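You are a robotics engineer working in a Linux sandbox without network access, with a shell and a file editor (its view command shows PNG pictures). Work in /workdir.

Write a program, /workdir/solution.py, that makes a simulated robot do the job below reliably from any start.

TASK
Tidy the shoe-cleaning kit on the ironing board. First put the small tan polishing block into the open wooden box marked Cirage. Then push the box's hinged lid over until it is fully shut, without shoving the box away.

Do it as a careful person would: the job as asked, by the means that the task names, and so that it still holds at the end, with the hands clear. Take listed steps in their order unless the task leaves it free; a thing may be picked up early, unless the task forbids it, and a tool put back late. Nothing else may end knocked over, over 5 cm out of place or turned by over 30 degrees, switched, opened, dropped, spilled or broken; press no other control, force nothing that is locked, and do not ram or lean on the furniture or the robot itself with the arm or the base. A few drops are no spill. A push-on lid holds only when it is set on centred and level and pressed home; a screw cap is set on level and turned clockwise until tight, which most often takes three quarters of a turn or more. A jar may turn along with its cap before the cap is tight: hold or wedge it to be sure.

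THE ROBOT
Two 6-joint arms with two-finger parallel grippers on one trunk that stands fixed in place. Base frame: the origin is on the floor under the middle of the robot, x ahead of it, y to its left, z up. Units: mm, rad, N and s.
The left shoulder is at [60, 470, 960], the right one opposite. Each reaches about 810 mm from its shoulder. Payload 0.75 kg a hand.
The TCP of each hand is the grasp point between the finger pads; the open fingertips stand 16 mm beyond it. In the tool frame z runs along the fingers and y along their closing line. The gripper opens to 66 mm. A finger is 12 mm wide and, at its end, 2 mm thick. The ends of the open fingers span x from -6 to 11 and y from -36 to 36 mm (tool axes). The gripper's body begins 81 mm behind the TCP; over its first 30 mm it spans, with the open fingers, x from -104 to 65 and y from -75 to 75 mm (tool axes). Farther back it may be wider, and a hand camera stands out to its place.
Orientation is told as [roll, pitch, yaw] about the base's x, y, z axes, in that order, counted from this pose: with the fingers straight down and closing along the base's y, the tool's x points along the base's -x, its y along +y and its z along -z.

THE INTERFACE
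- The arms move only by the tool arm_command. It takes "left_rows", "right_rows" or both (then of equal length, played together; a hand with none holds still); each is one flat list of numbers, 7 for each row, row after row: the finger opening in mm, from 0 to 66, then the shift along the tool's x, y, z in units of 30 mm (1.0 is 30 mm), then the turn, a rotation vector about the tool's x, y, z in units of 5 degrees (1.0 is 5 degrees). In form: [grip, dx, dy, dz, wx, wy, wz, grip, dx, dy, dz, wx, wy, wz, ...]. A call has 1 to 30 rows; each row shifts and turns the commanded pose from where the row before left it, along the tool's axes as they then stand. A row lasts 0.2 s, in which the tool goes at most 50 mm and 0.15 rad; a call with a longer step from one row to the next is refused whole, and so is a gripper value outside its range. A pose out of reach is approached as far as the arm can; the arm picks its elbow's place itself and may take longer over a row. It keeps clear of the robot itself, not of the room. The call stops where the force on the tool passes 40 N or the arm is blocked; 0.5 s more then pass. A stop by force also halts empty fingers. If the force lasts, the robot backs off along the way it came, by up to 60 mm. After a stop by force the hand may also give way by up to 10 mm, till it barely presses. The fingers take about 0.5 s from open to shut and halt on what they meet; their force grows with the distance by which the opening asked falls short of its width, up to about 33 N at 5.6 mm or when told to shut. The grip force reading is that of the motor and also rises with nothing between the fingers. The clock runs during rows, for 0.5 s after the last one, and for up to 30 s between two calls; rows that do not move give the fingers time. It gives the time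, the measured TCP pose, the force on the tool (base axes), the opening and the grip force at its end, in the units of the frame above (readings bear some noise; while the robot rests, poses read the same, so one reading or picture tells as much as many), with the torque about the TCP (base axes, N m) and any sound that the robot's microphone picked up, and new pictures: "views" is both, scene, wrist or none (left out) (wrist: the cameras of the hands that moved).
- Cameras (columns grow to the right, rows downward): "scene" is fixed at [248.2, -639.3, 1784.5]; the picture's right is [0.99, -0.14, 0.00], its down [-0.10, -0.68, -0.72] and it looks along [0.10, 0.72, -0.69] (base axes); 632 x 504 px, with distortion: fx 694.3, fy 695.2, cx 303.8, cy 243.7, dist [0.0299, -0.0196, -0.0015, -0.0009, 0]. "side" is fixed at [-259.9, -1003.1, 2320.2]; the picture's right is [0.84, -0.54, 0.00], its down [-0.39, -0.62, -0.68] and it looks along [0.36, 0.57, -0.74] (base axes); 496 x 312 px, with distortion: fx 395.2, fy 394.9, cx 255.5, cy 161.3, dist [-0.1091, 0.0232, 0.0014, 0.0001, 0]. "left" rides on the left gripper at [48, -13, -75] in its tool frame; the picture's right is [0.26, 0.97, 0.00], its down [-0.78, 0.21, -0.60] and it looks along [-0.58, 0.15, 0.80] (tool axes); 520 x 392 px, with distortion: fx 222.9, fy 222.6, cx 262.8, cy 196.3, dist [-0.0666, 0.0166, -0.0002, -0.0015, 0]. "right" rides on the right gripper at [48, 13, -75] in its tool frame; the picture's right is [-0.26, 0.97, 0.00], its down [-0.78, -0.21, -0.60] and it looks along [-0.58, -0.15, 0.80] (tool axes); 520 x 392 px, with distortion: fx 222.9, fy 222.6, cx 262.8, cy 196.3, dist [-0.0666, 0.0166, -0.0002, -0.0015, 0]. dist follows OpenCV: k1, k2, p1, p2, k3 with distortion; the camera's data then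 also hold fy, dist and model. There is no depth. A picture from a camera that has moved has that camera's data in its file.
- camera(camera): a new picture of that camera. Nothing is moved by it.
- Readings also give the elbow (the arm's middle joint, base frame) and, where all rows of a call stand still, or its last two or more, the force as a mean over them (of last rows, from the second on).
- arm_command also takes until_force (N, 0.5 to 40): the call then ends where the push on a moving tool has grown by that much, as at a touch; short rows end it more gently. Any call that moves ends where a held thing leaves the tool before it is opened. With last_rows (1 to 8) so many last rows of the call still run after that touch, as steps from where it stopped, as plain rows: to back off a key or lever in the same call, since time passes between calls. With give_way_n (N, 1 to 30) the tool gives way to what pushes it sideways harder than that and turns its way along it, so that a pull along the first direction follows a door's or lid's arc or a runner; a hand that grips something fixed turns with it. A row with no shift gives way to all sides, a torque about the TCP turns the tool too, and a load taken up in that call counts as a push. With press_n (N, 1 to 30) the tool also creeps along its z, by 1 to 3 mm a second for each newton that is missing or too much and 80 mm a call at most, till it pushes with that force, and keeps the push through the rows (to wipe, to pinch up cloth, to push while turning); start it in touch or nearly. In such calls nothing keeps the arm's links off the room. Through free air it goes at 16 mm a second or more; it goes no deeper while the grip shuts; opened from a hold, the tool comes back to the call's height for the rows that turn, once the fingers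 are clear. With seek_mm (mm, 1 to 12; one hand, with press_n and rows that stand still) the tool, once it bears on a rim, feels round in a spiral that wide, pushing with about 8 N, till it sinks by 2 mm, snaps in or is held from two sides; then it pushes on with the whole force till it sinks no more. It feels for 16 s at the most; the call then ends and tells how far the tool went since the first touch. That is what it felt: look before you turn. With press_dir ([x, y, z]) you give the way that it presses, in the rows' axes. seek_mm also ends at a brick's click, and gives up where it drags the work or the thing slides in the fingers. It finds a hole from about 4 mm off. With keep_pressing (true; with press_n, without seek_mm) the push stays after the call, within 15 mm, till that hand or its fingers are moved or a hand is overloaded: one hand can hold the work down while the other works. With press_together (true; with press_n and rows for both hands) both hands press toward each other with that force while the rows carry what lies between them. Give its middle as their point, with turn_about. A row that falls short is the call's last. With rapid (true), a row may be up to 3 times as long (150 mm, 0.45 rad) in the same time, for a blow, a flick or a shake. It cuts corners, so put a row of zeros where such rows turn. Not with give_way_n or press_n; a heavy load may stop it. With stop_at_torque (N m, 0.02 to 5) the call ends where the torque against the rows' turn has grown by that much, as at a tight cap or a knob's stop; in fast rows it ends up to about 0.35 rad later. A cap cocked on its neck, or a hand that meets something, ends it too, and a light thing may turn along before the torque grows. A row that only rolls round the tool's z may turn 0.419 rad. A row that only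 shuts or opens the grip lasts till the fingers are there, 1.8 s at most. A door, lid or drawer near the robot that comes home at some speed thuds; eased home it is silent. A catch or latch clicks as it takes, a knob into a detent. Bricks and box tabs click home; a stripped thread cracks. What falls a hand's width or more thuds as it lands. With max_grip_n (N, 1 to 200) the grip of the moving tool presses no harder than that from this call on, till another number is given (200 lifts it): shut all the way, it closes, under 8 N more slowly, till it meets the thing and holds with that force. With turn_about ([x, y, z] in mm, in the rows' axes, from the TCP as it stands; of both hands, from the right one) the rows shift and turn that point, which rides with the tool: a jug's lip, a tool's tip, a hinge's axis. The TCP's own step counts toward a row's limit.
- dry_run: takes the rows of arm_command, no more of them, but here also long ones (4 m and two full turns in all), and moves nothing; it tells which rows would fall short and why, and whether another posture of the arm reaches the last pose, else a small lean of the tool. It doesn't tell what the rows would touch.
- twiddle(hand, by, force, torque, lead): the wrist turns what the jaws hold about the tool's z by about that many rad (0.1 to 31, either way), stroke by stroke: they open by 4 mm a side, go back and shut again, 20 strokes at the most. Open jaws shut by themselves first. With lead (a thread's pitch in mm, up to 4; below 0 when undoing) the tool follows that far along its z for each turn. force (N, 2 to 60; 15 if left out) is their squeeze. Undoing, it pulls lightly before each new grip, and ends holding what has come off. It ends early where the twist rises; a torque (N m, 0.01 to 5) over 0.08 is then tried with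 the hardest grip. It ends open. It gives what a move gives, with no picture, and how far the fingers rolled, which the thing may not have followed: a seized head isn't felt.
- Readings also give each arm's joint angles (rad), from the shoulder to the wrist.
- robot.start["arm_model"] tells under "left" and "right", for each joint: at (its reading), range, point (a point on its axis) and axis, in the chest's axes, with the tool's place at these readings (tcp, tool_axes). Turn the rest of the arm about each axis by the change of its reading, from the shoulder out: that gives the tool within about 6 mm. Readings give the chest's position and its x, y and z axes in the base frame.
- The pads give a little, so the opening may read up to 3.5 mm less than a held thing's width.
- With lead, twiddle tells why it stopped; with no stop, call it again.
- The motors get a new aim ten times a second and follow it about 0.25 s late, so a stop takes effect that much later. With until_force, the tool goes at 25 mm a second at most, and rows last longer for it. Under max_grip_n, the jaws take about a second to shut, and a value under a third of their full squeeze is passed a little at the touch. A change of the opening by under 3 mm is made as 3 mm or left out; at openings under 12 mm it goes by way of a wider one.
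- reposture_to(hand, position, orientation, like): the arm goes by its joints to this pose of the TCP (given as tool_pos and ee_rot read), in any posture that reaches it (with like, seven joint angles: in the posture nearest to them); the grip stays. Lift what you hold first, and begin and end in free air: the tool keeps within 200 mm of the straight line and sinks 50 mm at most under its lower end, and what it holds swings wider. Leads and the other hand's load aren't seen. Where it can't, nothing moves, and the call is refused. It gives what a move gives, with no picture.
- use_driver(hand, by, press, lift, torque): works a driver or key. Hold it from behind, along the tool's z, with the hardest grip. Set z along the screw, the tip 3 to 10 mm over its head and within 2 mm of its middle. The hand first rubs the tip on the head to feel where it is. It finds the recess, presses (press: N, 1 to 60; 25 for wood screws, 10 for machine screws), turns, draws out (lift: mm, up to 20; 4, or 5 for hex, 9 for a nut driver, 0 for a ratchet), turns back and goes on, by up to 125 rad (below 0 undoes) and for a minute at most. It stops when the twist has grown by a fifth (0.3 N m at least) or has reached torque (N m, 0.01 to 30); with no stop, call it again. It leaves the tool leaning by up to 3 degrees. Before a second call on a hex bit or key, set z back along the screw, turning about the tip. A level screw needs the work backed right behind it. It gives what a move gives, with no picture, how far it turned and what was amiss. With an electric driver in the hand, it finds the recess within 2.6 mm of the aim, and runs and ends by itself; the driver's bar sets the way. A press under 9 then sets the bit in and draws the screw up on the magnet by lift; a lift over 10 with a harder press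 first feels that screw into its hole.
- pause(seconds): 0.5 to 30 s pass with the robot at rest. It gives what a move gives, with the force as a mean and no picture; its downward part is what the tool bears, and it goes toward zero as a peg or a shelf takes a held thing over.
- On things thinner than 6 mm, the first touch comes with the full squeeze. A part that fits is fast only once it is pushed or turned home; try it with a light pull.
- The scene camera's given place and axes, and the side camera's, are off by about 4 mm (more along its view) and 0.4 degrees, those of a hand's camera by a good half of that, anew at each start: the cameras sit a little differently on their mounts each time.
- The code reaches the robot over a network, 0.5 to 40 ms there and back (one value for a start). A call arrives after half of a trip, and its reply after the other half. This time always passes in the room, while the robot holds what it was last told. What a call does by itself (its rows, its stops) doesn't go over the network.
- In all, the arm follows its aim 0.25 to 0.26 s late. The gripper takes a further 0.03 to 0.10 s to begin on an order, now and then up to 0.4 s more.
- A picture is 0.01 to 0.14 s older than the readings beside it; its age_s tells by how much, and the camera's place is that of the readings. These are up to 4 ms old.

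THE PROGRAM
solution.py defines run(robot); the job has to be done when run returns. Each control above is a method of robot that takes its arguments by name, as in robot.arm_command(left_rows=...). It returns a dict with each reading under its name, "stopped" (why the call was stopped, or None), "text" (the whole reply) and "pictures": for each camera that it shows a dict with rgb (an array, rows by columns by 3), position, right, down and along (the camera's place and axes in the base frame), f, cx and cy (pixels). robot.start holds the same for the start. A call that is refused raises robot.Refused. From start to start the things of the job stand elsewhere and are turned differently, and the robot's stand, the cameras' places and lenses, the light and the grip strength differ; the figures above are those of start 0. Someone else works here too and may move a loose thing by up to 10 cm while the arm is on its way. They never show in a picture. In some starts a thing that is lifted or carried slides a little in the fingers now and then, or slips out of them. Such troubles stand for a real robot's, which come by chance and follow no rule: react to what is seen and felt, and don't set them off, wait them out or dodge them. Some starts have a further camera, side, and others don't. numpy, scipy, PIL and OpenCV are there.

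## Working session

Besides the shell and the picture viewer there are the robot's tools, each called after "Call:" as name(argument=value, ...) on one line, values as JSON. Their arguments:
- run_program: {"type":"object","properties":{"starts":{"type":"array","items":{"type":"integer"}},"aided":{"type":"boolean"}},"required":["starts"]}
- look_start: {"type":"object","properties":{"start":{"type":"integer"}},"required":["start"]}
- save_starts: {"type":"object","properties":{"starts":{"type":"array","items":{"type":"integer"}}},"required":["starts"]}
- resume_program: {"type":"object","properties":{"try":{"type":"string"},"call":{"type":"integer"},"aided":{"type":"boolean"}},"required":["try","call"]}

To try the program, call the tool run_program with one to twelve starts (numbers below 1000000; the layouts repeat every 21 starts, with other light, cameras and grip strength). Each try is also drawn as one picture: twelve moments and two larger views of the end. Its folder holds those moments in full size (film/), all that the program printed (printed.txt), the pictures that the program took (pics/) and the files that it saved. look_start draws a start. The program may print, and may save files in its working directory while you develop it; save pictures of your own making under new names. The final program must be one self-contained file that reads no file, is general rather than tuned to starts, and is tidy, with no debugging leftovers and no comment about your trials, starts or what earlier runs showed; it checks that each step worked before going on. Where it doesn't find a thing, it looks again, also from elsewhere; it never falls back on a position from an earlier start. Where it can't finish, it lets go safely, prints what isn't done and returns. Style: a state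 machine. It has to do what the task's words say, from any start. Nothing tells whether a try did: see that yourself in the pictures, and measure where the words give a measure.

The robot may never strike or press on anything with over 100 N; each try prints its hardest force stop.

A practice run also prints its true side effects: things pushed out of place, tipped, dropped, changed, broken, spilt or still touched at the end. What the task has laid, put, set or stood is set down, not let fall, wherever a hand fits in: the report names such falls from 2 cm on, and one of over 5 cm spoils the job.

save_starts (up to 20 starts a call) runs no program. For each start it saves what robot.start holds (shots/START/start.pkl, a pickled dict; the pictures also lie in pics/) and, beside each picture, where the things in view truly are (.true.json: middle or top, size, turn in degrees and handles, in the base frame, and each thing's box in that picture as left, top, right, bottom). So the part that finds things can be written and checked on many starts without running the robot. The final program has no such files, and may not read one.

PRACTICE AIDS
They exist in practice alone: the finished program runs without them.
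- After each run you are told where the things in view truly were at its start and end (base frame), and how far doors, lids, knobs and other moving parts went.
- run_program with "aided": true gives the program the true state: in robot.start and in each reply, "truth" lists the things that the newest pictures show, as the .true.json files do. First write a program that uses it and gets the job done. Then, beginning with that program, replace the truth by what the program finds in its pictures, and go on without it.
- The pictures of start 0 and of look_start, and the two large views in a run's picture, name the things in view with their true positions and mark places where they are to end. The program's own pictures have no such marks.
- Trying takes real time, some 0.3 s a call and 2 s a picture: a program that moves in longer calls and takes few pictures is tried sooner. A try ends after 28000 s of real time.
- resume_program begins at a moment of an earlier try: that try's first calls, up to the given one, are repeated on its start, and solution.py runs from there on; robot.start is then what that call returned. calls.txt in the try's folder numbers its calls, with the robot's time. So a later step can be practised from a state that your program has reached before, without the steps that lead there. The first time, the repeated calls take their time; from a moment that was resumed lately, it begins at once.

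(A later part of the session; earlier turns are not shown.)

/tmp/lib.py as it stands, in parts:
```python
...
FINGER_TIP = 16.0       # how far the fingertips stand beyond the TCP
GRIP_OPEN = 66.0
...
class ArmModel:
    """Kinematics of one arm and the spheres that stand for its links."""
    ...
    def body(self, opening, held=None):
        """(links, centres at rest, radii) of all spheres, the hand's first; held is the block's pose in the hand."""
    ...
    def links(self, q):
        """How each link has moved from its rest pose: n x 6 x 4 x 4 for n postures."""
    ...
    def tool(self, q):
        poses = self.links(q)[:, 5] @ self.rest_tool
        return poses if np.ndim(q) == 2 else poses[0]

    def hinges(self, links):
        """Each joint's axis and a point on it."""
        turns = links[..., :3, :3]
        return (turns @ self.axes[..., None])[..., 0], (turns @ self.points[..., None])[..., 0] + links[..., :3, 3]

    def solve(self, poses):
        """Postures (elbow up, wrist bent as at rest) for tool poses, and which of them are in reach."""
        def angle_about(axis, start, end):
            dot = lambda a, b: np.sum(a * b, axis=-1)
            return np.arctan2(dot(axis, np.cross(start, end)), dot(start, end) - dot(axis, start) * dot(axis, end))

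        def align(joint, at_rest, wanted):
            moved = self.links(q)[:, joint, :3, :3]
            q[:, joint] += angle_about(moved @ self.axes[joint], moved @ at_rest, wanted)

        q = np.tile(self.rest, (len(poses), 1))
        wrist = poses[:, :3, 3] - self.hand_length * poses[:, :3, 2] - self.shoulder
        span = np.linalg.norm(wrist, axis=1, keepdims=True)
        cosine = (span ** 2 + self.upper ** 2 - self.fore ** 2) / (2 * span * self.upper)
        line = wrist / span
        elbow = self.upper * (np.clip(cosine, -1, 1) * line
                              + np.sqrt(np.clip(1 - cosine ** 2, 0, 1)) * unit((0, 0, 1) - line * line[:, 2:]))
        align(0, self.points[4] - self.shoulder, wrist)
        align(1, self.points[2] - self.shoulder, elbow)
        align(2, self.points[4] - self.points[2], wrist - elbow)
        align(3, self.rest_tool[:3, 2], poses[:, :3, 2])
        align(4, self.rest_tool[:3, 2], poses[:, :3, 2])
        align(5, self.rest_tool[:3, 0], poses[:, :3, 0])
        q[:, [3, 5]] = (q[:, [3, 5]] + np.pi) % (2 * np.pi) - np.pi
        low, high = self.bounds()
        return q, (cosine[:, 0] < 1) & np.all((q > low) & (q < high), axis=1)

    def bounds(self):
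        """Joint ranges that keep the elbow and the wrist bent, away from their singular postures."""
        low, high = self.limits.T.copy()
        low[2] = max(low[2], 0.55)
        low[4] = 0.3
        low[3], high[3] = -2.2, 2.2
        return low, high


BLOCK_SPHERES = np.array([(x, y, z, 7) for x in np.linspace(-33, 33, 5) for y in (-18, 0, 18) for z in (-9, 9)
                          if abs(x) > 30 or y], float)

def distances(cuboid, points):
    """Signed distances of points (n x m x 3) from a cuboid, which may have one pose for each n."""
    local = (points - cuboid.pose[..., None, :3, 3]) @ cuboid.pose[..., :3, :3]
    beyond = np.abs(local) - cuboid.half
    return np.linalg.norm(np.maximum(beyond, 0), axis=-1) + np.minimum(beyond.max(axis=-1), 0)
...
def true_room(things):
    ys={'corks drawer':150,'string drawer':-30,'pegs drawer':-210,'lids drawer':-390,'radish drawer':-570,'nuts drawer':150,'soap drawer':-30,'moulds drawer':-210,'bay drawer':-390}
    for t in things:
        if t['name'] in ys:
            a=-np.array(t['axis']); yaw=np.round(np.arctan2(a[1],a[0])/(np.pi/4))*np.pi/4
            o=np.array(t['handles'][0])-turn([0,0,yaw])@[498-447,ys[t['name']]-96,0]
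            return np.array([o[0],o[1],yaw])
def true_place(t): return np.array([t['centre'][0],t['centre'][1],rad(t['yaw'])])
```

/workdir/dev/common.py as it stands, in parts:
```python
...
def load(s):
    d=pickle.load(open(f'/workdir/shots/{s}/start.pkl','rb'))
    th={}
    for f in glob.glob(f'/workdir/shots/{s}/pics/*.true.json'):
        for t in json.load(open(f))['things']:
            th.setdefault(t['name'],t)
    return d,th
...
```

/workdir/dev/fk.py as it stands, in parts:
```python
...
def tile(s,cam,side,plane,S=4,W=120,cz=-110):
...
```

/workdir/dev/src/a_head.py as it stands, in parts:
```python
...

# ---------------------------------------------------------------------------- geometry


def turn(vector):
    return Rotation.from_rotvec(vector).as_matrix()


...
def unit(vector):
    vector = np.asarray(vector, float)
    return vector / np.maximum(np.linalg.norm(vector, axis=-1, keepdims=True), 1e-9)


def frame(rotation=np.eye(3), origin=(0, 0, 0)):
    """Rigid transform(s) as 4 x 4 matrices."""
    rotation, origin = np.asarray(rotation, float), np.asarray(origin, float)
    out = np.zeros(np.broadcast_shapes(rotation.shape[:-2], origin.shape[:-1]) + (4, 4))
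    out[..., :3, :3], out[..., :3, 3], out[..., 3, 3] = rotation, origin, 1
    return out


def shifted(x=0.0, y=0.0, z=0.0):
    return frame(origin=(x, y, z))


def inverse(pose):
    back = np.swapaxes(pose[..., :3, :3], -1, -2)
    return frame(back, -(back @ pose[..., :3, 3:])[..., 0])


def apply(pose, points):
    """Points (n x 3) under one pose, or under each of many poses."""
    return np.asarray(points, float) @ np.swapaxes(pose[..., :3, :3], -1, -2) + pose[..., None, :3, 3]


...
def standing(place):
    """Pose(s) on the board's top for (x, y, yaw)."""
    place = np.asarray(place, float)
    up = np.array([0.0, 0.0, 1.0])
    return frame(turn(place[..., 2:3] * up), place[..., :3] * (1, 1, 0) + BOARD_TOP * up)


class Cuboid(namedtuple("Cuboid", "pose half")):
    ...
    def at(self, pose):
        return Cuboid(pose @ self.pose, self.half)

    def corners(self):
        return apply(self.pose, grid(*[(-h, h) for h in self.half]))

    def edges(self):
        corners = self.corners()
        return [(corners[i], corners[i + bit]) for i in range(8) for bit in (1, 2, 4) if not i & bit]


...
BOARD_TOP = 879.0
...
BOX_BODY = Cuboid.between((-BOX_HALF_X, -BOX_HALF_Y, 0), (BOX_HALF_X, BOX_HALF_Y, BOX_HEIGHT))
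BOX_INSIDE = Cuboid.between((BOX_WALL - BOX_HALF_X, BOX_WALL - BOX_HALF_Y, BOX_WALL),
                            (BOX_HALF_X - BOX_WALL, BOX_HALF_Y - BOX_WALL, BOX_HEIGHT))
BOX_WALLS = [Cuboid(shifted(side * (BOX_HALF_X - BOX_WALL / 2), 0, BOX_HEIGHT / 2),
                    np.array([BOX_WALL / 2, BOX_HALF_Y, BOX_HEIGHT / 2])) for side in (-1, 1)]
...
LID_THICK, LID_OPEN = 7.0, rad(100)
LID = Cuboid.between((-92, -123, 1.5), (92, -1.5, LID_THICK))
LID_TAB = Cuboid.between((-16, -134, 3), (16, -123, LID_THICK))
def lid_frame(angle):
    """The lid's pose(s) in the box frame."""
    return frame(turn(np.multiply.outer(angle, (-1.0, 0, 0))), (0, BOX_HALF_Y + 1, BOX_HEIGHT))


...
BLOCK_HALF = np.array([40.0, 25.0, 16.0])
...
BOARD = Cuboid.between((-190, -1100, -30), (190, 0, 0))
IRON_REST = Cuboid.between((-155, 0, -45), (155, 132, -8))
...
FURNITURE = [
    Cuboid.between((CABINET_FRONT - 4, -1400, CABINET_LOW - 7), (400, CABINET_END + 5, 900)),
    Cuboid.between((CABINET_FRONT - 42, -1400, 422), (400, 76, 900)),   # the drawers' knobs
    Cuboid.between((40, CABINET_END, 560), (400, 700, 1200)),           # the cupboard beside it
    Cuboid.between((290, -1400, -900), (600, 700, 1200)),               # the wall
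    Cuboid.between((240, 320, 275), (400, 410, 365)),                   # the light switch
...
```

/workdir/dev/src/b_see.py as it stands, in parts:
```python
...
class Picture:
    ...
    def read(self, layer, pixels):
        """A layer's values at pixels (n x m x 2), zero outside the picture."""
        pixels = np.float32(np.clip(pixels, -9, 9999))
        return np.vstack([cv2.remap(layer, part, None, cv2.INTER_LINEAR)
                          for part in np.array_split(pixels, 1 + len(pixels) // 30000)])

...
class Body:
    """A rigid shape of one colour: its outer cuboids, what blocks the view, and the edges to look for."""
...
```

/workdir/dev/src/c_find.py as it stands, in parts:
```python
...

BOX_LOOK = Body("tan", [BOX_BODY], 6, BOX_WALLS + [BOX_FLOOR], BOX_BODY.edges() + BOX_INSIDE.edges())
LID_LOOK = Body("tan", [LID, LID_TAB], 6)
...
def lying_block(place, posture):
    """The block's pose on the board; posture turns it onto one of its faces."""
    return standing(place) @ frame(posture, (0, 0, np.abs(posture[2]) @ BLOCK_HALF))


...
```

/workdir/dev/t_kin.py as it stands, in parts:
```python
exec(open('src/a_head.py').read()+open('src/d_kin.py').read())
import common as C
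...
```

```bash
cd /workdir/dev; python - <<'E'
s=open('src/d_kin.py').read()
s=s.replace('"""Postures (elbow up, wrist bent as at rest) for tool poses, and which of them are in reach."""','"""Postures (elbow up, wrist bent as at rest) for tool poses, and how far each is out of range."""')
s=s.replace("return q, (cosine[:, 0] < 1) & np.all((q > low) & (q < high), axis=1)","return q, np.abs(q - np.clip(q, low, high)).sum(axis=1) + 10 * np.maximum(cosine[:, 0] - 1, 0)")
s=s.replace("low[2] = max(low[2], 0.55)","low[2] = max(low[2], 0.45)")
a=s.index("\n\ndef distances")
s=s[:a]
s=s.replace('''        return (turns @ self.axes[..., None])[..., 0], (turns @ self.points[..., None])[..., 0] + links[..., :3, 3]
''','''        return (turns @ self.axes[..., None])[..., 0], (turns @ self.points[..., None])[..., 0] + links[..., :3, 3]

    def jacobian(self, q):
        """For each joint, the nudge of the tool per radian."""
        axes, points = self.hinges(self.links(q)[0])
        return np.c_[np.cross(axes, self.tool(q)[:3, 3] - points), axes]
''')
open('src/d_kin.py','w').write(s)
s=open('src/c_find.py').read()
s=s.replace('''BOX_LOOK = Body("tan", [BOX_BODY], 6, BOX_WALLS + [BOX_FLOOR], BOX_BODY.edges() + BOX_INSIDE.edges())''',
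'''BEVEL = 0.6             # rounded edges make the box look this much smaller
BOX_LOOK = Body("tan", [BOX_BODY], 6, [part.grown(-BEVEL) for part in BOX_WALLS + [BOX_FLOOR]],
                BOX_BODY.grown(-BEVEL).edges() + Cuboid(BOX_INSIDE.pose, BOX_INSIDE.half + BEVEL * np.array([1, 1, -1])).edges())''')
open('src/c_find.py','w').write(s)
s=open('src/a_head.py').read()
s=s.replace('''    def corners(self):''','''    def grown(self, by):
        return Cuboid(self.pose, self.half + by)

    def beyond(self, points):
        """Points (n x m x 3) in the cuboid's axes, and how far they lie beyond its faces."""
        local = (points - self.pose[..., None, :3, 3]) @ self.pose[..., :3, :3]
        return local, np.abs(local) - self.half

    def distances(self, points):
        x, y, z = np.moveaxis(self.beyond(points)[1], -1, 0)
        return (np.sqrt(np.maximum(x, 0) ** 2 + np.maximum(y, 0) ** 2 + np.maximum(z, 0) ** 2)
                + np.minimum(np.maximum(np.maximum(x, y), z), 0))

    def ways_out(self, points):
        """The directions in which the points' distances grow fastest."""
        local, beyond = self.beyond(points)
        nearest = beyond.max(axis=-1, keepdims=True)
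        way = np.where(nearest > 0, np.maximum(beyond, 0), beyond == nearest) * np.sign(local)
        return unit(way) @ self.pose[:3, :3].T

    def corners(self):''')
s=s.replace('''def turn(vector):
    return Rotation.from_rotvec(vector).as_matrix()
''','''X, Y, Z = np.eye(3)


def turn(vector):
    vector = np.asarray(vector, float)
    return Rotation.from_rotvec(vector.reshape(-1, 3)).as_matrix().reshape(vector.shape + (3,))
''')
s=s.replace('''    up = np.array([0.0, 0.0, 1.0])
    return frame(turn(place[..., 2:3] * up), place[..., :3] * (1, 1, 0) + BOARD_TOP * up)''','''    return frame(turn(place[..., 2:3] * Z), place[..., :3] * (X + Y) + BOARD_TOP * Z)''')
s=s.replace('''# ---------------------------------------------------------------------------- geometry


X,''','''# ---------------------------------------------------------------------------- geometry

X,''')
s+='''
# Base frame: the table that carries the arms.
ROBOT_TABLE = Cuboid.between((-300, -640, 600), (190, 640, 840))
'''
open('src/a_head.py','w').write(s)
E
cat > src/e_plan.py <<'E'


# ---------------------------------------------------------------------------- paths

JOINT_SWEEP = np.array([450.0, 450, 380, 130, 200, 90])     # mm that the hand travels per radian
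DOWN = np.diag([-1.0, 1, -1])                               # the tool's axes with the fingers straight down
UNREACHED = 1e4

Obstacle = namedtuple("Obstacle", "cuboid margin")


def travel(q):
    """The length of each step of a path (or of many paths), in mm."""
    return np.linalg.norm(np.diff(q, axis=-2) * JOINT_SWEEP, axis=-1)


def resampled(path, count):
    done = np.r_[0, np.cumsum(travel(path) + 1e-9)]
    return np.array([np.interp(np.linspace(0, done[-1], count), done, joint) for joint in path.T]).T


def pinch(gap):
    """The cost of a gap, given in margins: it grows steeply as the gap closes."""
    return np.exp(1 - np.maximum(gap, 0)) * (1 - np.minimum(gap, 0))


class Space:
    """One arm, with its hand in a given state, among obstacles."""

    def __init__(self, model, obstacles, opening, held=None):
        self.model, self.obstacles = model, obstacles
        self.links, self.rest, self.radii = model.body(opening, held)

    def centres(self, q):
        moves = self.model.links(q)
        centres = np.empty((len(moves), len(self.rest), 3))
        for link in set(self.links):
            centres[:, self.links == link] = apply(moves[:, link], self.rest[self.links == link])
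        return centres

    def gaps(self, centres):
        """Each sphere's gap to each obstacle, in that obstacle's margins."""
        return np.array([(cuboid.distances(centres) - self.radii) / margin for cuboid, margin in self.obstacles])

    def crowding(self, q):
        parts = np.array_split(q, 1 + len(q) // 300)
        return np.concatenate([pinch(self.gaps(self.centres(part))).sum(axis=(0, 2)) for part in parts])

    def rate(self, poses):
        """Postures for tool poses, and their costs: crowding, and nearness to the joints' limits."""
        q, excess = self.model.solve(poses)
        cost = UNREACHED * (1 + excess)
        low, high = self.model.bounds()
        reached = excess == 0
        if reached.any():
            slack = np.minimum(q - low, high - q)[reached]
            cost[reached] = np.minimum(self.crowding(q[reached]), UNREACHED / 2) + 3 * np.exp(-slack / 0.1).sum(axis=1)
        return q, cost

    def slack(self, path):
        """The path's least gap in margins; a sphere that starts or ends closer is measured against that."""
        gaps = self.gaps(self.centres(resampled(path, 3 + int(travel(path).sum() / 4))))
        return (gaps + np.maximum(1 - np.minimum(gaps[:, :1], gaps[:, -1:]), 0)).min()

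    def _path_cost(self, path):
        """Length weighted by crowding, with a term that keeps the path even and smooth, and its gradient."""
        centres = self.centres(path)
        gaps = self.gaps(centres)
        crowding, push = 1 + pinch(gaps).sum(axis=(0, 2)), np.zeros_like(centres)
        for (cuboid, margin), gap in zip(self.obstacles, gaps):
            if gap.min() < 8:
                push -= cuboid.ways_out(centres) * np.exp(1 - np.maximum(gap, 0))[..., None] / margin
        axes, points = self.model.hinges(self.model.links(path))
        carried = np.float64(self.links >= np.arange(6)[:, None])
        torques = np.sum(axes * (carried @ np.cross(centres, push) - np.cross(points, carried @ push)), axis=-1)

        steps = np.diff(path, axis=0) * JOINT_SWEEP
        lengths, bends = np.sqrt(np.sum(steps ** 2, axis=1) + 0.01), np.diff(steps, axis=0)
        means, stiffness = (crowding[1:] + crowding[:-1]) / 2, 0.05 * len(path)
        by_step = steps * (means / lengths)[:, None] - 2 * stiffness * np.diff(np.pad(bends, ((1, 1), (0, 0))), axis=0)
        gradient = (torques * np.convolve(lengths, (0.5, 0.5))[:, None]
                    - np.diff(np.pad(by_step, ((1, 1), (0, 0))), axis=0) * JOINT_SWEEP)
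        return means @ lengths + stiffness * np.sum(bends ** 2), gradient

    def optimised(self, path):
        path = resampled(path, int(np.clip(travel(path).sum() / 14, 5, 40)))

        def cost(inner):
            path[1:-1] = inner.reshape(-1, 6) / JOINT_SWEEP
            value, gradient = self._path_cost(path)
            return value, (gradient[1:-1] / JOINT_SWEEP).ravel()

        low, high = self.model.bounds()
        low, high = np.minimum(low, path.min(axis=0)) * JOINT_SWEEP, np.maximum(high, path.max(axis=0)) * JOINT_SWEEP
        result = minimize(cost, (path[1:-1] * JOINT_SWEEP).ravel(), jac=True, method="L-BFGS-B",
                          bounds=list(zip(low, high)) * (len(path) - 2), options={"maxiter": 120, "ftol": 1e-5})
        cost(result.x)
        return path

    def route(self, start, goal, rng):
        """A path that keeps the margins, or most of them; None if there is none."""
        best, best_slack = None, 0.55
        for guess in self._guesses(start, goal, rng):
            path = self.optimised(guess)
            slack = self.slack(path)
            if slack > 0.9:
                return path
            if slack > best_slack:
                best, best_slack = path, slack
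        return best

    def _guesses(self, start, goal, rng):
        """Paths by way of two postures between, the least crowded first."""
        count = 120
        ends = np.array([start, goal])
        between = start + np.array([[1 / 3], [2 / 3]]) * (goal - start)
        if travel(ends)[0] < 150:
            yield ends
        for size in (70, 70, 120, 120, 180):
            offsets = rng.normal(0, size, (count, 2, 6)) + rng.normal(0, size, (count, 1, 6))
            ways = np.clip(between + offsets * rng.random((count, 1, 1)) / JOINT_SWEEP, *self.model.bounds())
            paths = np.array([resampled(np.array([start, *way, goal]), 18) for way in ways])
            crowding = 1 + self.crowding(paths.reshape(-1, 6)).reshape(count, -1)
            yield paths[np.argmin(crowding.mean(axis=1) * travel(paths).sum(axis=1))]


def evolve(cost, low, high, rng, count=1500, rounds=9):
    """The cheapest sample found between the bounds, and its cost."""
    low, high = np.array(low, float), np.array(high, float)
    samples = rng.uniform(low, high, (count, len(low)))
    for step in 0.13 * 0.72 ** np.arange(rounds):
        parents = samples[np.argsort(cost(samples))[:20]]
        children = np.repeat(parents, 14, axis=0)
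        children += rng.normal(0, step, children.shape) * (high - low) * (rng.random(children.shape) < 0.6)
        samples = np.vstack([parents, np.clip(children, low, high)])
    costs = cost(samples)
    return samples[costs.argmin()], costs.min()
E
cat > src/f_poses.py <<'E'


# ---------------------------------------------------------------------------- key poses

BOX_MARGIN, BLOCK_MARGIN, BOARD_MARGIN, FURNITURE_MARGIN = 5.0, 3.0, 4.0, 14.0
GRASP_DEPTH = 23.0      # how far the fingertips reach below the block's top

Choice = namedtuple("Choice", "q cost")


class Scene:
    """Where the things are, as far as is known: places are (x, y, yaw), block is a pose or None."""

    def __init__(self, room, box, lid, block):
        self.room, self.box, self.lid, self.block = room, box, lid, block

    def obstacles(self, lid=True, block=True, hollow=False, wary=1.0):
        room, box = standing(self.room), standing(self.box)
        found = [Obstacle(part.at(room), FURNITURE_MARGIN * wary ** 0.5) for part in FURNITURE]
        found += [Obstacle(part.at(room), BOARD_MARGIN * wary) for part in (BOARD, IRON_REST)]
        found += [Obstacle(ROBOT_TABLE, FURNITURE_MARGIN)]
        found += [Obstacle(part.at(box), BOX_MARGIN * wary) for part in (BOX_WALLS if hollow else [BOX_BODY])]
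        if lid:
            found += [Obstacle(part.at(box @ lid_frame(self.lid)), BOX_MARGIN * wary) for part in (LID, LID_TAB)]
        if block and self.block is not None:
            found += [Obstacle(Cuboid(self.block, BLOCK_HALF), BLOCK_MARGIN * wary)]
        return found


def leaning(samples):
    """Rotations for rows of (yaw, lean about x, lean about y)."""
    return turn(samples[:, 1:2] * X + samples[:, 2:3] * Y) @ turn(samples[:, :1] * Z)


def height_of(rotations):
    """How far the block's middle lies over its lowest point."""
    return np.abs(rotations[..., 2, :]) @ BLOCK_HALF


def grips(block):
    """The ways to take the block from above: the tool's axes in the block's frame, and the free length."""
    up = block[2, :3].round() if np.abs(block[2, :3]).max() > 0.9 else Z
    for closing in (X, Y, Z):
        if not closing @ up and closing @ BLOCK_HALF < 28:
            for side in (-1, 1):
                axes = np.array([np.cross(side * closing, -up), side * closing, -up]).T
                yield axes, np.abs(axes[:, 0]) @ BLOCK_HALF


def held_poses(axes, samples):
    """The block's poses in the hand for rows of (shift along the block, pitch of the hand)."""
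    top = np.abs(axes[:, 2]) @ BLOCK_HALF
    tips = samples[:, :1] * axes[:, 0] + (GRASP_DEPTH - top - 6 * np.abs(np.sin(samples[:, 1:2]))) * axes[:, 2]
    return inverse(frame(axes @ turn(samples[:, 1:2] * Y), tips) @ shifted(z=-FINGER_TIP))


class Placing:
    """Rates ways to lay the block into the box.

    A sample is (x, y, yaw, lean x, lean y) of the block in the box's frame, the gap under it,
    and the shift and lean (x, y, lean x, lean y) of the hand where it enters over the rim.
    """

    LOW = np.array([-45, -25, -0.6, -0.6, -0.6, 1, -35, -30, -0.8, -0.8])
    HIGH = np.array([45, 25, 0.6, 0.6, 0.6, 25, 35, 30, 0.8, 0.8])
    STAGES = np.array([0, 0.3, 0.55, 0.8, 1])[:, None, None]

    def __init__(self, model, scene, facing):
        self.model, self.box, self.facing = model, standing(scene.box), facing
        self.space = Space(model, scene.obstacles(block=False, hollow=True), GRIP_OPEN)
        self.around = [obstacle for obstacle in self.space.obstacles if obstacle.margin == BOX_MARGIN]

    def poses(self, samples, held):
        """The tool's poses at the box's floor and over its rim, and how far the block's middle falls."""
        pointing = held[..., :3, :3]
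        upright = np.round(np.swapaxes(pointing, -1, -2) @ DOWN) if False else None
        lying = leaning(samples[:, 2:5] + self.facing * X) @ DOWN @ squared(pointing)
        fall = height_of(lying) + samples[:, 5] - height_of(squared(lying))
        low = frame(lying, np.c_[samples[:, :2], BOX_WALL + height_of(lying) + samples[:, 5]])
        over = turn(samples[:, 8:9] * X + samples[:, 9:10] * Y) @ lying
        high = frame(over, np.c_[samples[:, :2] + samples[:, 6:8], BOX_HEIGHT + 14 + height_of(over)])
        return self.box @ low @ inverse(held), self.box @ high @ inverse(held), fall

    def rate(self, samples, held):
        low, high, fall = self.poses(samples, held)
        (q_low, cost_low), (q_high, cost_high) = self.space.rate(low), self.space.rate(high)
        cost = cost_low + 0.4 * cost_high + (fall / 6) ** 2 + np.maximum(fall - 15, 0) * 4
        good = np.flatnonzero(cost < 1000)
        cost[cost >= 1000] += 1000
        if len(good):
            q = (q_low[good] + self.STAGES * (q_high - q_low)[good]).reshape(-1, 6)
            blocks = self.model.tool(q) @ np.tile(np.broadcast_to(held, low.shape)[good], (len(self.STAGES), 1, 1))
            centres = apply(blocks, BLOCK_SPHERES[:, :3])
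            crowding = sum(pinch((cuboid.distances(centres) - BLOCK_SPHERES[:, 3]) / margin).sum(axis=1)
                           for cuboid, margin in self.around)
            crowding[len(good):-len(good)] += self.space.crowding(q[len(good):-len(good)])
            cost[good] += 0.4 * np.minimum(crowding.reshape(-1, len(good)).sum(axis=0), 1000)
            cost[good] += np.linalg.norm((q_high - q_low)[good] * JOINT_SWEEP, axis=1) / 100
        return q_low, q_high, cost


def squared(rotations):
    """The nearest rotations by whole quarter turns."""
    return QUARTER_TURNS[np.argmax(np.einsum("...ij,kij->...k", rotations, QUARTER_TURNS), axis=-1)]


QUARTER_TURNS = np.round(Rotation.create_group("O").as_matrix())
FACINGS = (np.pi / 2, -np.pi / 2)


def choose_grasp(model, scene, rng):
    """The block's pose in the hand that serves best both to take it and to lay it into the box, and its cost."""
    space = Space(model, scene.obstacles(block=False), GRIP_OPEN)
    options = list(grips(scene.block))
    found = []
    for facing in FACINGS:
        placing = Placing(model, scene, facing)

        def rate(samples):
            helds = np.array([held_poses(axes, samples[:, :2] * (length, 1)) for axes, length in options])
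            q, costs = (np.array(part) for part in zip(*[space.rate(scene.block @ inverse(held)) for held in helds]))
            _, q_high, place_cost = placing.rate(samples[:, 2:], helds[0])
            costs = costs + np.linalg.norm((q - q_high) * JOINT_SWEEP, axis=-1) / 150
            return helds[costs.argmin(axis=0), np.arange(len(samples))], (
                costs.min(axis=0) + place_cost + 8 * samples[:, 0] ** 2 + 3 * samples[:, 1] ** 2)

        sample, cost = evolve(lambda samples: rate(samples)[1], np.r_[-0.45, -0.6, Placing.LOW],
                              np.r_[0.45, 0.6, Placing.HIGH], rng)
        found.append((rate(sample[None])[0][0], cost, sample, facing))
    return min(found, key=lambda choice: choice[1])


def choose_placing(model, scene, held, rng):
    """Postures at the box's floor and over its rim for the block as it is held, and their cost."""
    found = []
    for facing in FACINGS:
        placing = Placing(model, scene, facing)
        sample, cost = evolve(lambda samples: placing.rate(samples, held)[2], Placing.LOW, Placing.HIGH, rng)
        q_low, q_high, _ = placing.rate(sample[None], held)
        found.append((q_low[0], q_high[0], cost, sample, placing.poses(sample[None], held)[2][0]))
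    return min(found, key=lambda choice: choice[2])
E
cat > t_plan.py <<'E'
FILES='abcdef'
exec(open('lib.py').read())
np.set_printoptions(precision=2,suppress=True,linewidth=200)
rng=np.random.default_rng(0)
def mins(space,q):
    g=space.gaps(space.centres(np.atleast_2d(q))).min(axis=(1,2))*[m for _,m in space.obstacles]
    return 'furn %.0f box %.1f'%(g[:5].min(),g[8:].min())
for s in eval(sys.argv[1]):
    st,th=load(s); scene=Scene(true_room(list(th.values())),true_place(th['shoe polish box']),LID_OPEN,lying_block(true_place(th['felt polishing block']),np.eye(3)))
    t=time.time(); res=[]
    for side in ('left','right'):
        m=ArmModel(st,side)
        if np.linalg.norm(scene.box[:2]-m.shoulder[:2])<780: res.append((m,)+choose_grasp(m,scene,rng))
    m,held,cost,sample,facing=min(res,key=lambda r:r[2]); t1=time.time()
    ql,qh,c2,sm,fall=choose_placing(m,scene,held,rng); t2=time.time()
    sp=Space(m,scene.obstacles(block=False,hollow=True),50,held); path=sp.route(qh,ql,rng); t3=time.time()
    qg=m.solve((scene.block@inverse(held))[None])[0][0]
    sp2=Space(m,scene.obstacles(block=False),50,held); p2=sp2.route(qg,qh,rng); t4=time.time()
    print(s,m.side,'d %.0f'%np.linalg.norm(scene.box[:2]-m.shoulder[:2]),[round(r[2],1) for r in res],'u,phi',sample[:2],'c2 %.1f fall %.1f'%(c2,fall),'| low',mins(sp,ql),'| high',mins(sp,qh),'| path',path is not None and mins(sp,resampled(path,50)),'| carry',p2 is not None and (mins(sp2,resampled(p2,100)),int(travel(p2).sum())),'t %.1f %.1f %.1f %.1f'%(t1-t,t2-t1,t3-t2,t4-t3),flush=True)
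E
export OMP_NUM_THREADS=1; (python t_plan.py 'range(11,21)' > /tmp/f2.txt 2>&1 &) ; python t_plan.py 'range(11)' > /tmp/f1.txt 2>&1; sleep 2; cat /tmp/f1.txt /tmp/f2.txt | sed 's/np.float64//g'
```

```text
0 right d 625 [(134.2), (20.4)] u,phi [0.13 0.36] c2 12.0 fall 10.0 | low furn 125 box 3.9 | high furn 52 box 27.6 | path furn 52 box 3.9 | carry ('furn 52 box 10.5', 490) t 2.8 1.1 0.0 0.6
1 left d 461 [(11.9)] u,phi [-0.08  0.23] c2 9.1 fall 5.3 | low furn 28 box 8.7 | high furn 58 box 24.2 | path furn 28 box 8.7 | carry ('furn 58 box 15.1', 205) t 1.8 1.5 0.2 0.3
2 right d 524 [(14.6)] u,phi [-0.14  0.28] c2 10.5 fall 9.6 | low furn 88 box 7.8 | high furn 48 box 21.2 | path furn 39 box 7.8 | carry ('furn 48 box 13.2', 594) t 1.7 1.4 0.1 0.6
3 right d 505 [(64.2), (12.6)] u,phi [0.11 0.22] c2 7.8 fall 4.8 | low furn 103 box 11.5 | high furn 47 box 26.7 | path furn 46 box 11.2 | carry ('furn 47 box 17.0', 270) t 3.2 1.4 0.1 0.4
4 right d 613 [(22.6), (16.6)] u,phi [0.03 0.29] c2 11.0 fall 6.3 | low furn 123 box 9.3 | high furn 105 box 27.0 | path furn 102 box 9.3 | carry ('furn 103 box 17.2', 293) t 3.1 1.1 0.0 0.4
5 right d 522 [(10426.2), (16.4)] u,phi [0.09 0.16] c2 10.8 fall 5.6 | low furn 86 box 9.2 | high furn 35 box 24.0 | path furn 35 box 9.2 | carry ('furn 16 box 6.4', 749) t 3.0 1.3 0.3 0.7
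6 left d 455 [(14.4)] u,phi [0.01 0.2 ] c2 9.3 fall 5.2 | low furn 44 box 8.9 | high furn 39 box 12.7 | path furn 35 box 8.6 | carry ('furn 31 box 8.8', 603) t 2.0 1.5 0.2 1.9
7 right d 544 [(29771.6), (14.4)] u,phi [-0.05 -0.07] c2 8.4 fall 7.5 | low furn 95 box 8.2 | high furn 72 box 30.6 | path furn 46 box 8.2 | carry ('furn 72 box 18.9', 662) t 3.0 1.3 0.2 0.6
8 right d 564 [(137.0), (12.8)] u,phi [0.16 0.24] c2 7.3 fall 5.7 | low furn 106 box 9.4 | high furn 46 box 23.8 | path furn 44 box 9.4 | carry ('furn 46 box 12.3', 518) t 3.3 1.4 0.0 0.6
9 left d 432 [(14.0)] u,phi [-0.01  0.18] c2 9.3 fall 5.4 | low furn 51 box 11.8 | high furn 40 box 14.1 | path furn 40 box 10.5 | carry ('furn 19 box 14.1', 600) t 2.1 1.5 0.4 0.7
10 left d 555 [(13.7)] u,phi [-0.13 -0.25] c2 9.6 fall 10.8 | low furn 75 box 8.0 | high furn 78 box 36.4 | path furn 54 box 8.0 | carry ('furn 78 box 17.2', 262) t 1.5 1.3 0.3 0.4
11 left d 437 [(12.0)] u,phi [0.02 0.09] c2 7.3 fall 4.5 | low furn 62 box 11.2 | high furn 74 box 26.5 | path furn 62 box 11.2 | carry ('furn 74 box 17.2', 449) t 1.7 1.4 0.1 0.4
12 left d 492 [(11.7)] u,phi [0.29 0.17] c2 8.1 fall 4.4 | low furn 34 box 12.0 | high furn 62 box 31.5 | path furn 34 box 10.3 | carry ('furn 62 box 15.2', 197) t 1.9 1.4 0.2 0.3
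13 right d 640 [(191.3), (19.9)] u,phi [0.13 0.29] c2 13.0 fall 9.3 | low furn 139 box 6.3 | high furn 78 box 23.1 | path furn 78 box 6.3 | carry ('furn 56 box 14.9', 260) t 3.0 1.2 0.0 0.4
14 right d 629 [(19.6), (15.4)] u,phi [0.32 0.25] c2 11.3 fall 7.5 | low furn 127 box 5.3 | high furn 83 box 25.3 | path furn 82 box 5.3 | carry ('furn 83 box 16.6', 272) t 3.4 1.2 0.1 0.4
15 left d 509 [(16.1)] u,phi [-0.17  0.03] c2 11.4 fall 3.9 | low furn 45 box 8.5 | high furn 34 box 12.2 | path furn 34 box 8.4 | carry ('furn 29 box 6.1', 629) t 2.0 1.5 0.3 0.6
16 left d 551 [(14.8), (214.1)] u,phi [0.05 0.16] c2 9.3 fall 4.5 | low furn 95 box 7.7 | high furn 41 box 9.8 | path furn 38 box 6.8 | carry ('furn 22 box 6.5', 671) t 3.1 1.3 0.0 0.6
17 right d 520 [(65.5), (11.8)] u,phi [0.04 0.13] c2 7.6 fall 2.7 | low furn 114 box 9.6 | high furn 85 box 25.5 | path furn 78 box 9.6 | carry ('furn 85 box 15.0', 328) t 3.2 1.4 0.0 0.4
18 left d 458 [(17.4)] u,phi [-0.15  0.11] c2 12.0 fall 6.0 | low furn 18 box 9.9 | high furn 56 box 18.8 | path furn 18 box 9.9 | carry ('furn 56 box 14.8', 523) t 2.0 1.5 0.2 0.6
19 right d 561 [(57.2), (14.1)] u,phi [-0.03  0.13] c2 8.6 fall 5.5 | low furn 102 box 12.1 | high furn 34 box 26.2 | path furn 34 box 9.8 | carry ('furn 34 box 13.1', 446) t 3.1 1.3 0.2 0.5
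20 left d 640 [(25.5), (67.3)] u,phi [0.04 0.21] c2 13.8 fall 10.6 | low furn 138 box 6.9 | high furn 51 box 22.6 | path furn 51 box 5.8 | carry ('furn 50 box 10.7', 590) t 3.1 1.2 0.0 0.6
```

```bash
cd /workdir; ls -la dev dev/src; wc -l dev/src/*.py; cat dev/src/a_head.py
```

```text
dev:
total 42784
drwxr-xr-x 3 agent agent    4096 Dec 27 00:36 .
drwxr-xr-x 7 agent agent    4096 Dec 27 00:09 ..
-rw-r--r-- 1 agent agent    1805 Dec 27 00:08 base.py
-rw-r--r-- 1 agent agent     250 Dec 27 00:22 build.py
-rw-r--r-- 1 agent agent     665 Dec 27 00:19 chk.py
-rw-r--r-- 1 agent agent     971 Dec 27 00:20 chk2.py
-rw-r--r-- 1 agent agent    1207 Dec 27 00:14 col.py
-rw-r--r-- 1 agent agent    1061 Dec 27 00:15 col2.py
-rw-r--r-- 1 agent agent    2008 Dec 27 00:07 common.py
-rw-r--r-- 1 agent agent    1160 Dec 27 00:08 e1.py
-rw-r--r-- 1 agent agent    1222 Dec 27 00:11 e2.py
-rw-r--r-- 1 agent agent    1606 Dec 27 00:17 e3.py
-rw-r--r-- 1 agent agent    2028 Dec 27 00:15 fk.py
-rw-r--r-- 1 agent agent 3397038 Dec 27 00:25 h0.png
-rw-r--r-- 1 agent agent 4046331 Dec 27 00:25 h10.png
-rw-r--r-- 1 agent agent 3873297 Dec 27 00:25 h14.png
-rw-r--r-- 1 agent agent 4047451 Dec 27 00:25 h19.png
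-rw-r--r-- 1 agent agent 3832383 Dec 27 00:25 h3.png
-rw-r--r-- 1 agent agent 3597227 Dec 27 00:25 h9.png
-rw-r--r-- 1 agent agent    2275 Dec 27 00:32 lib.py
-rw-r--r-- 1 agent agent 3926877 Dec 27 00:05 m0.png
-rw-r--r-- 1 agent agent 3828593 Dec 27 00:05 m1.png
-rw-r--r-- 1 agent agent     260 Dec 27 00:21 m2.py
-rw-r--r-- 1 agent agent 5153744 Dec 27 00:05 m_act.png
-rw-r--r-- 1 agent agent 5391317 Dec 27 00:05 m_side.png
-rw-r--r-- 1 agent agent     596 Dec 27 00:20 mont.py
-rw-r--r-- 1 agent agent   60560 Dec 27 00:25 nudges.pkl
-rw-r--r-- 1 agent agent 2493118 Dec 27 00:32 o.png
-rw-r--r-- 1 agent agent    1572 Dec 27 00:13 ortho.py
-rw-r--r-- 1 agent agent    1051 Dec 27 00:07 ov.py
-rw-r--r-- 1 agent agent    1029 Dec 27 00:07 ov2.py
-rw-r--r-- 1 agent agent    1249 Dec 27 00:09 ov3.py
drwxr-xr-x 2 agent agent    4096 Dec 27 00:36 src
-rw-r--r-- 1 agent agent     577 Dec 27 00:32 t_box.py
-rw-r--r-- 1 agent agent     695 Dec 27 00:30 t_cab.py
-rw-r--r-- 1 agent agent    1772 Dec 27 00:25 t_err.py
-rw-r--r-- 1 agent agent     963 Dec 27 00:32 t_find.py
-rw-r--r-- 1 agent agent    2152 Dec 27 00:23 t_geo.py
-rw-r--r-- 1 agent agent    2883 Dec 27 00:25 t_hand.py
-rw-r--r-- 1 agent agent    1394 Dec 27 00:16 t_kin.py
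-rw-r--r-- 1 agent agent     763 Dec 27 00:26 t_lag.py
-rw-r--r-- 1 agent agent     430 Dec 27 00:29 t_lay.py
-rw-r--r-- 1 agent agent    1486 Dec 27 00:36 t_plan.py
-rw-r--r-- 1 agent agent    1257 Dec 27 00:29 t_white.py
-rw-r--r-- 1 agent agent     644 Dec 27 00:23 t_zoom.py
-rw-r--r-- 1 agent agent     634 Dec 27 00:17 truth.py

dev/src:
total 60
drwxr-xr-x 2 agent agent  4096 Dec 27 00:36 .
drwxr-xr-x 3 agent agent  4096 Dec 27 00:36 ..
-rw-r--r-- 1 agent agent  6301 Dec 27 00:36 a_head.py
-rw-r--r-- 1 agent agent 12105 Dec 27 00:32 b_see.py
-rw-r--r-- 1 agent agent  6795 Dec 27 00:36 c_find.py
-rw-r--r-- 1 agent agent  6920 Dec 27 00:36 d_kin.py
-rw-r--r-- 1 agent agent  6621 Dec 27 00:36 e_plan.py
-rw-r--r-- 1 agent agent  7207 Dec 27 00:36 f_poses.py
  158 dev/src/a_head.py
  224 dev/src/b_see.py
  129 dev/src/c_find.py
  126 dev/src/d_kin.py
  137 dev/src/e_plan.py
  141 dev/src/f_poses.py
  915 total
"""Put the polishing block into the Cirage box, then push the box's lid shut.

Known shapes (box, block, board, wall cabinet) are fitted to the pictures, the arm's paths are
optimised against them, and the hand camera tells where the hand truly is. Units: mm, rad.
"""
import itertools
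from collections import namedtuple

import cv2
import numpy as np
from scipy.optimize import minimize
from scipy.spatial.transform import Rotation
from scipy.special import expit

rad = np.radians

# ---------------------------------------------------------------------------- geometry

X, Y, Z = np.eye(3)


def turn(vector):
    vector = np.asarray(vector, float)
    return Rotation.from_rotvec(vector.reshape(-1, 3)).as_matrix().reshape(vector.shape + (3,))


def turn_vector(matrix):
    return Rotation.from_matrix(matrix).as_rotvec()


def unit(vector):
    vector = np.asarray(vector, float)
    return vector / np.maximum(np.linalg.norm(vector, axis=-1, keepdims=True), 1e-9)


def frame(rotation=np.eye(3), origin=(0, 0, 0)):
    """Rigid transform(s) as 4 x 4 matrices."""
    rotation, origin = np.asarray(rotation, float), np.asarray(origin, float)
    out = np.zeros(np.broadcast_shapes(rotation.shape[:-2], origin.shape[:-1]) + (4, 4))
    out[..., :3, :3], out[..., :3, 3], out[..., 3, 3] = rotation, origin, 1
    return out


def shifted(x=0.0, y=0.0, z=0.0):
    return frame(origin=(x, y, z))


def inverse(pose):
    back = np.swapaxes(pose[..., :3, :3], -1, -2)
    return frame(back, -(back @ pose[..., :3, 3:])[..., 0])


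def apply(pose, points):
    """Points (n x 3) under one pose, or under each of many poses."""
    return np.asarray(points, float) @ np.swapaxes(pose[..., :3, :3], -1, -2) + pose[..., None, :3, 3]


def nudged(pose, six):
    """The pose turned about its own origin by six[3:] and shifted by six[:3], in base axes."""
    return frame(turn(six[3:]) @ pose[:3, :3], pose[:3, 3] + six[:3])


def difference(pose, other):
    """The six numbers that nudge other onto pose."""
    return np.r_[pose[:3, 3] - other[:3, 3], turn_vector(pose[:3, :3] @ other[:3, :3].T)]


def grid(*axes):
    return np.array(list(itertools.product(*axes)), float)


def standing(place):
    """Pose(s) on the board's top for (x, y, yaw)."""
    place = np.asarray(place, float)
    return frame(turn(place[..., 2:3] * Z), place[..., :3] * (X + Y) + BOARD_TOP * Z)


class Cuboid(namedtuple("Cuboid", "pose half")):
    @classmethod
    def between(cls, low, high):
        low, high = np.array(low, float), np.array(high, float)
        return cls(frame(origin=(low + high) / 2), (high - low) / 2)

    def at(self, pose):
        return Cuboid(pose @ self.pose, self.half)

    def grown(self, by):
        return Cuboid(self.pose, self.half + by)

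    def beyond(self, points):
        """Points (n x m x 3) in the cuboid's axes, and how far they lie beyond its faces."""
        local = (points - self.pose[..., None, :3, 3]) @ self.pose[..., :3, :3]
        return local, np.abs(local) - self.half

    def distances(self, points):
        x, y, z = np.moveaxis(self.beyond(points)[1], -1, 0)
        return (np.sqrt(np.maximum(x, 0) ** 2 + np.maximum(y, 0) ** 2 + np.maximum(z, 0) ** 2)
                + np.minimum(np.maximum(np.maximum(x, y), z), 0))

    def ways_out(self, points):
        """The directions in which the points' distances grow fastest."""
        local, beyond = self.beyond(points)
        nearest = beyond.max(axis=-1, keepdims=True)
        way = np.where(nearest > 0, np.maximum(beyond, 0), beyond == nearest) * np.sign(local)
        return unit(way) @ self.pose[:3, :3].T

    def corners(self):
        return apply(self.pose, grid(*[(-h, h) for h in self.half]))

    def edges(self):
        corners = self.corners()
        return [(corners[i], corners[i + bit]) for i in range(8) for bit in (1, 2, 4) if not i & bit]


# ---------------------------------------------------------------------------- the things' shapes

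BOARD_TOP = 879.0

# Box frame: origin under its middle, x along the hinge, y toward the hinge.
BOX_HALF_X, BOX_HALF_Y, BOX_HEIGHT, BOX_WALL = 90.0, 60.0, 100.0, 6.0
BOX_BODY = Cuboid.between((-BOX_HALF_X, -BOX_HALF_Y, 0), (BOX_HALF_X, BOX_HALF_Y, BOX_HEIGHT))
BOX_INSIDE = Cuboid.between((BOX_WALL - BOX_HALF_X, BOX_WALL - BOX_HALF_Y, BOX_WALL),
                            (BOX_HALF_X - BOX_WALL, BOX_HALF_Y - BOX_WALL, BOX_HEIGHT))
BOX_WALLS = [Cuboid(shifted(side * (BOX_HALF_X - BOX_WALL / 2), 0, BOX_HEIGHT / 2),
                    np.array([BOX_WALL / 2, BOX_HALF_Y, BOX_HEIGHT / 2])) for side in (-1, 1)]
BOX_WALLS += [Cuboid(shifted(0, side * (BOX_HALF_Y - BOX_WALL / 2), BOX_HEIGHT / 2),
                     np.array([BOX_HALF_X, BOX_WALL / 2, BOX_HEIGHT / 2])) for side in (-1, 1)]
BOX_FLOOR = Cuboid.between((-BOX_HALF_X, -BOX_HALF_Y, 0), (BOX_HALF_X, BOX_HALF_Y, BOX_WALL))

# Lid frame: origin on the hinge; the shut lid lies along -y with its outer face up.
LID_THICK, LID_OPEN = 7.0, rad(100)
LID = Cuboid.between((-92, -123, 1.5), (92, -1.5, LID_THICK))
LID_TAB = Cuboid.between((-16, -134, 3), (16, -123, LID_THICK))


def lid_frame(angle):
    """The lid's pose(s) in the box frame."""
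    return frame(turn(np.multiply.outer(angle, (-1.0, 0, 0))), (0, BOX_HALF_Y + 1, BOX_HEIGHT))


# Block frame: origin at its middle, x along its length, the felt toward -z.
BLOCK_HALF = np.array([40.0, 25.0, 16.0])

# Room frame: origin on the board's top at the middle of its square end, x toward the wall.
BOARD = Cuboid.between((-190, -1100, -30), (190, 0, 0))
IRON_REST = Cuboid.between((-155, 0, -45), (155, 132, -8))
CABINET_FRONT, CABINET_LOW, CABINET_END = 84.0, 367.0, 147.0
KNOBS = grid([60], 54 - 180 * np.arange(5), [443, 593])
FURNITURE = [
    Cuboid.between((CABINET_FRONT - 4, -1400, CABINET_LOW - 7), (400, CABINET_END + 5, 900)),
    Cuboid.between((CABINET_FRONT - 42, -1400, 422), (400, 76, 900)),   # the drawers' knobs
    Cuboid.between((40, CABINET_END, 560), (400, 700, 1200)),           # the cupboard beside it
    Cuboid.between((290, -1400, -900), (600, 700, 1200)),               # the wall
    Cuboid.between((240, 320, 275), (400, 410, 365)),                   # the light switch
]

# Base frame: the table that carries the arms.
ROBOT_TABLE = Cuboid.between((-300, -640, 600), (190, 640, 840))
```

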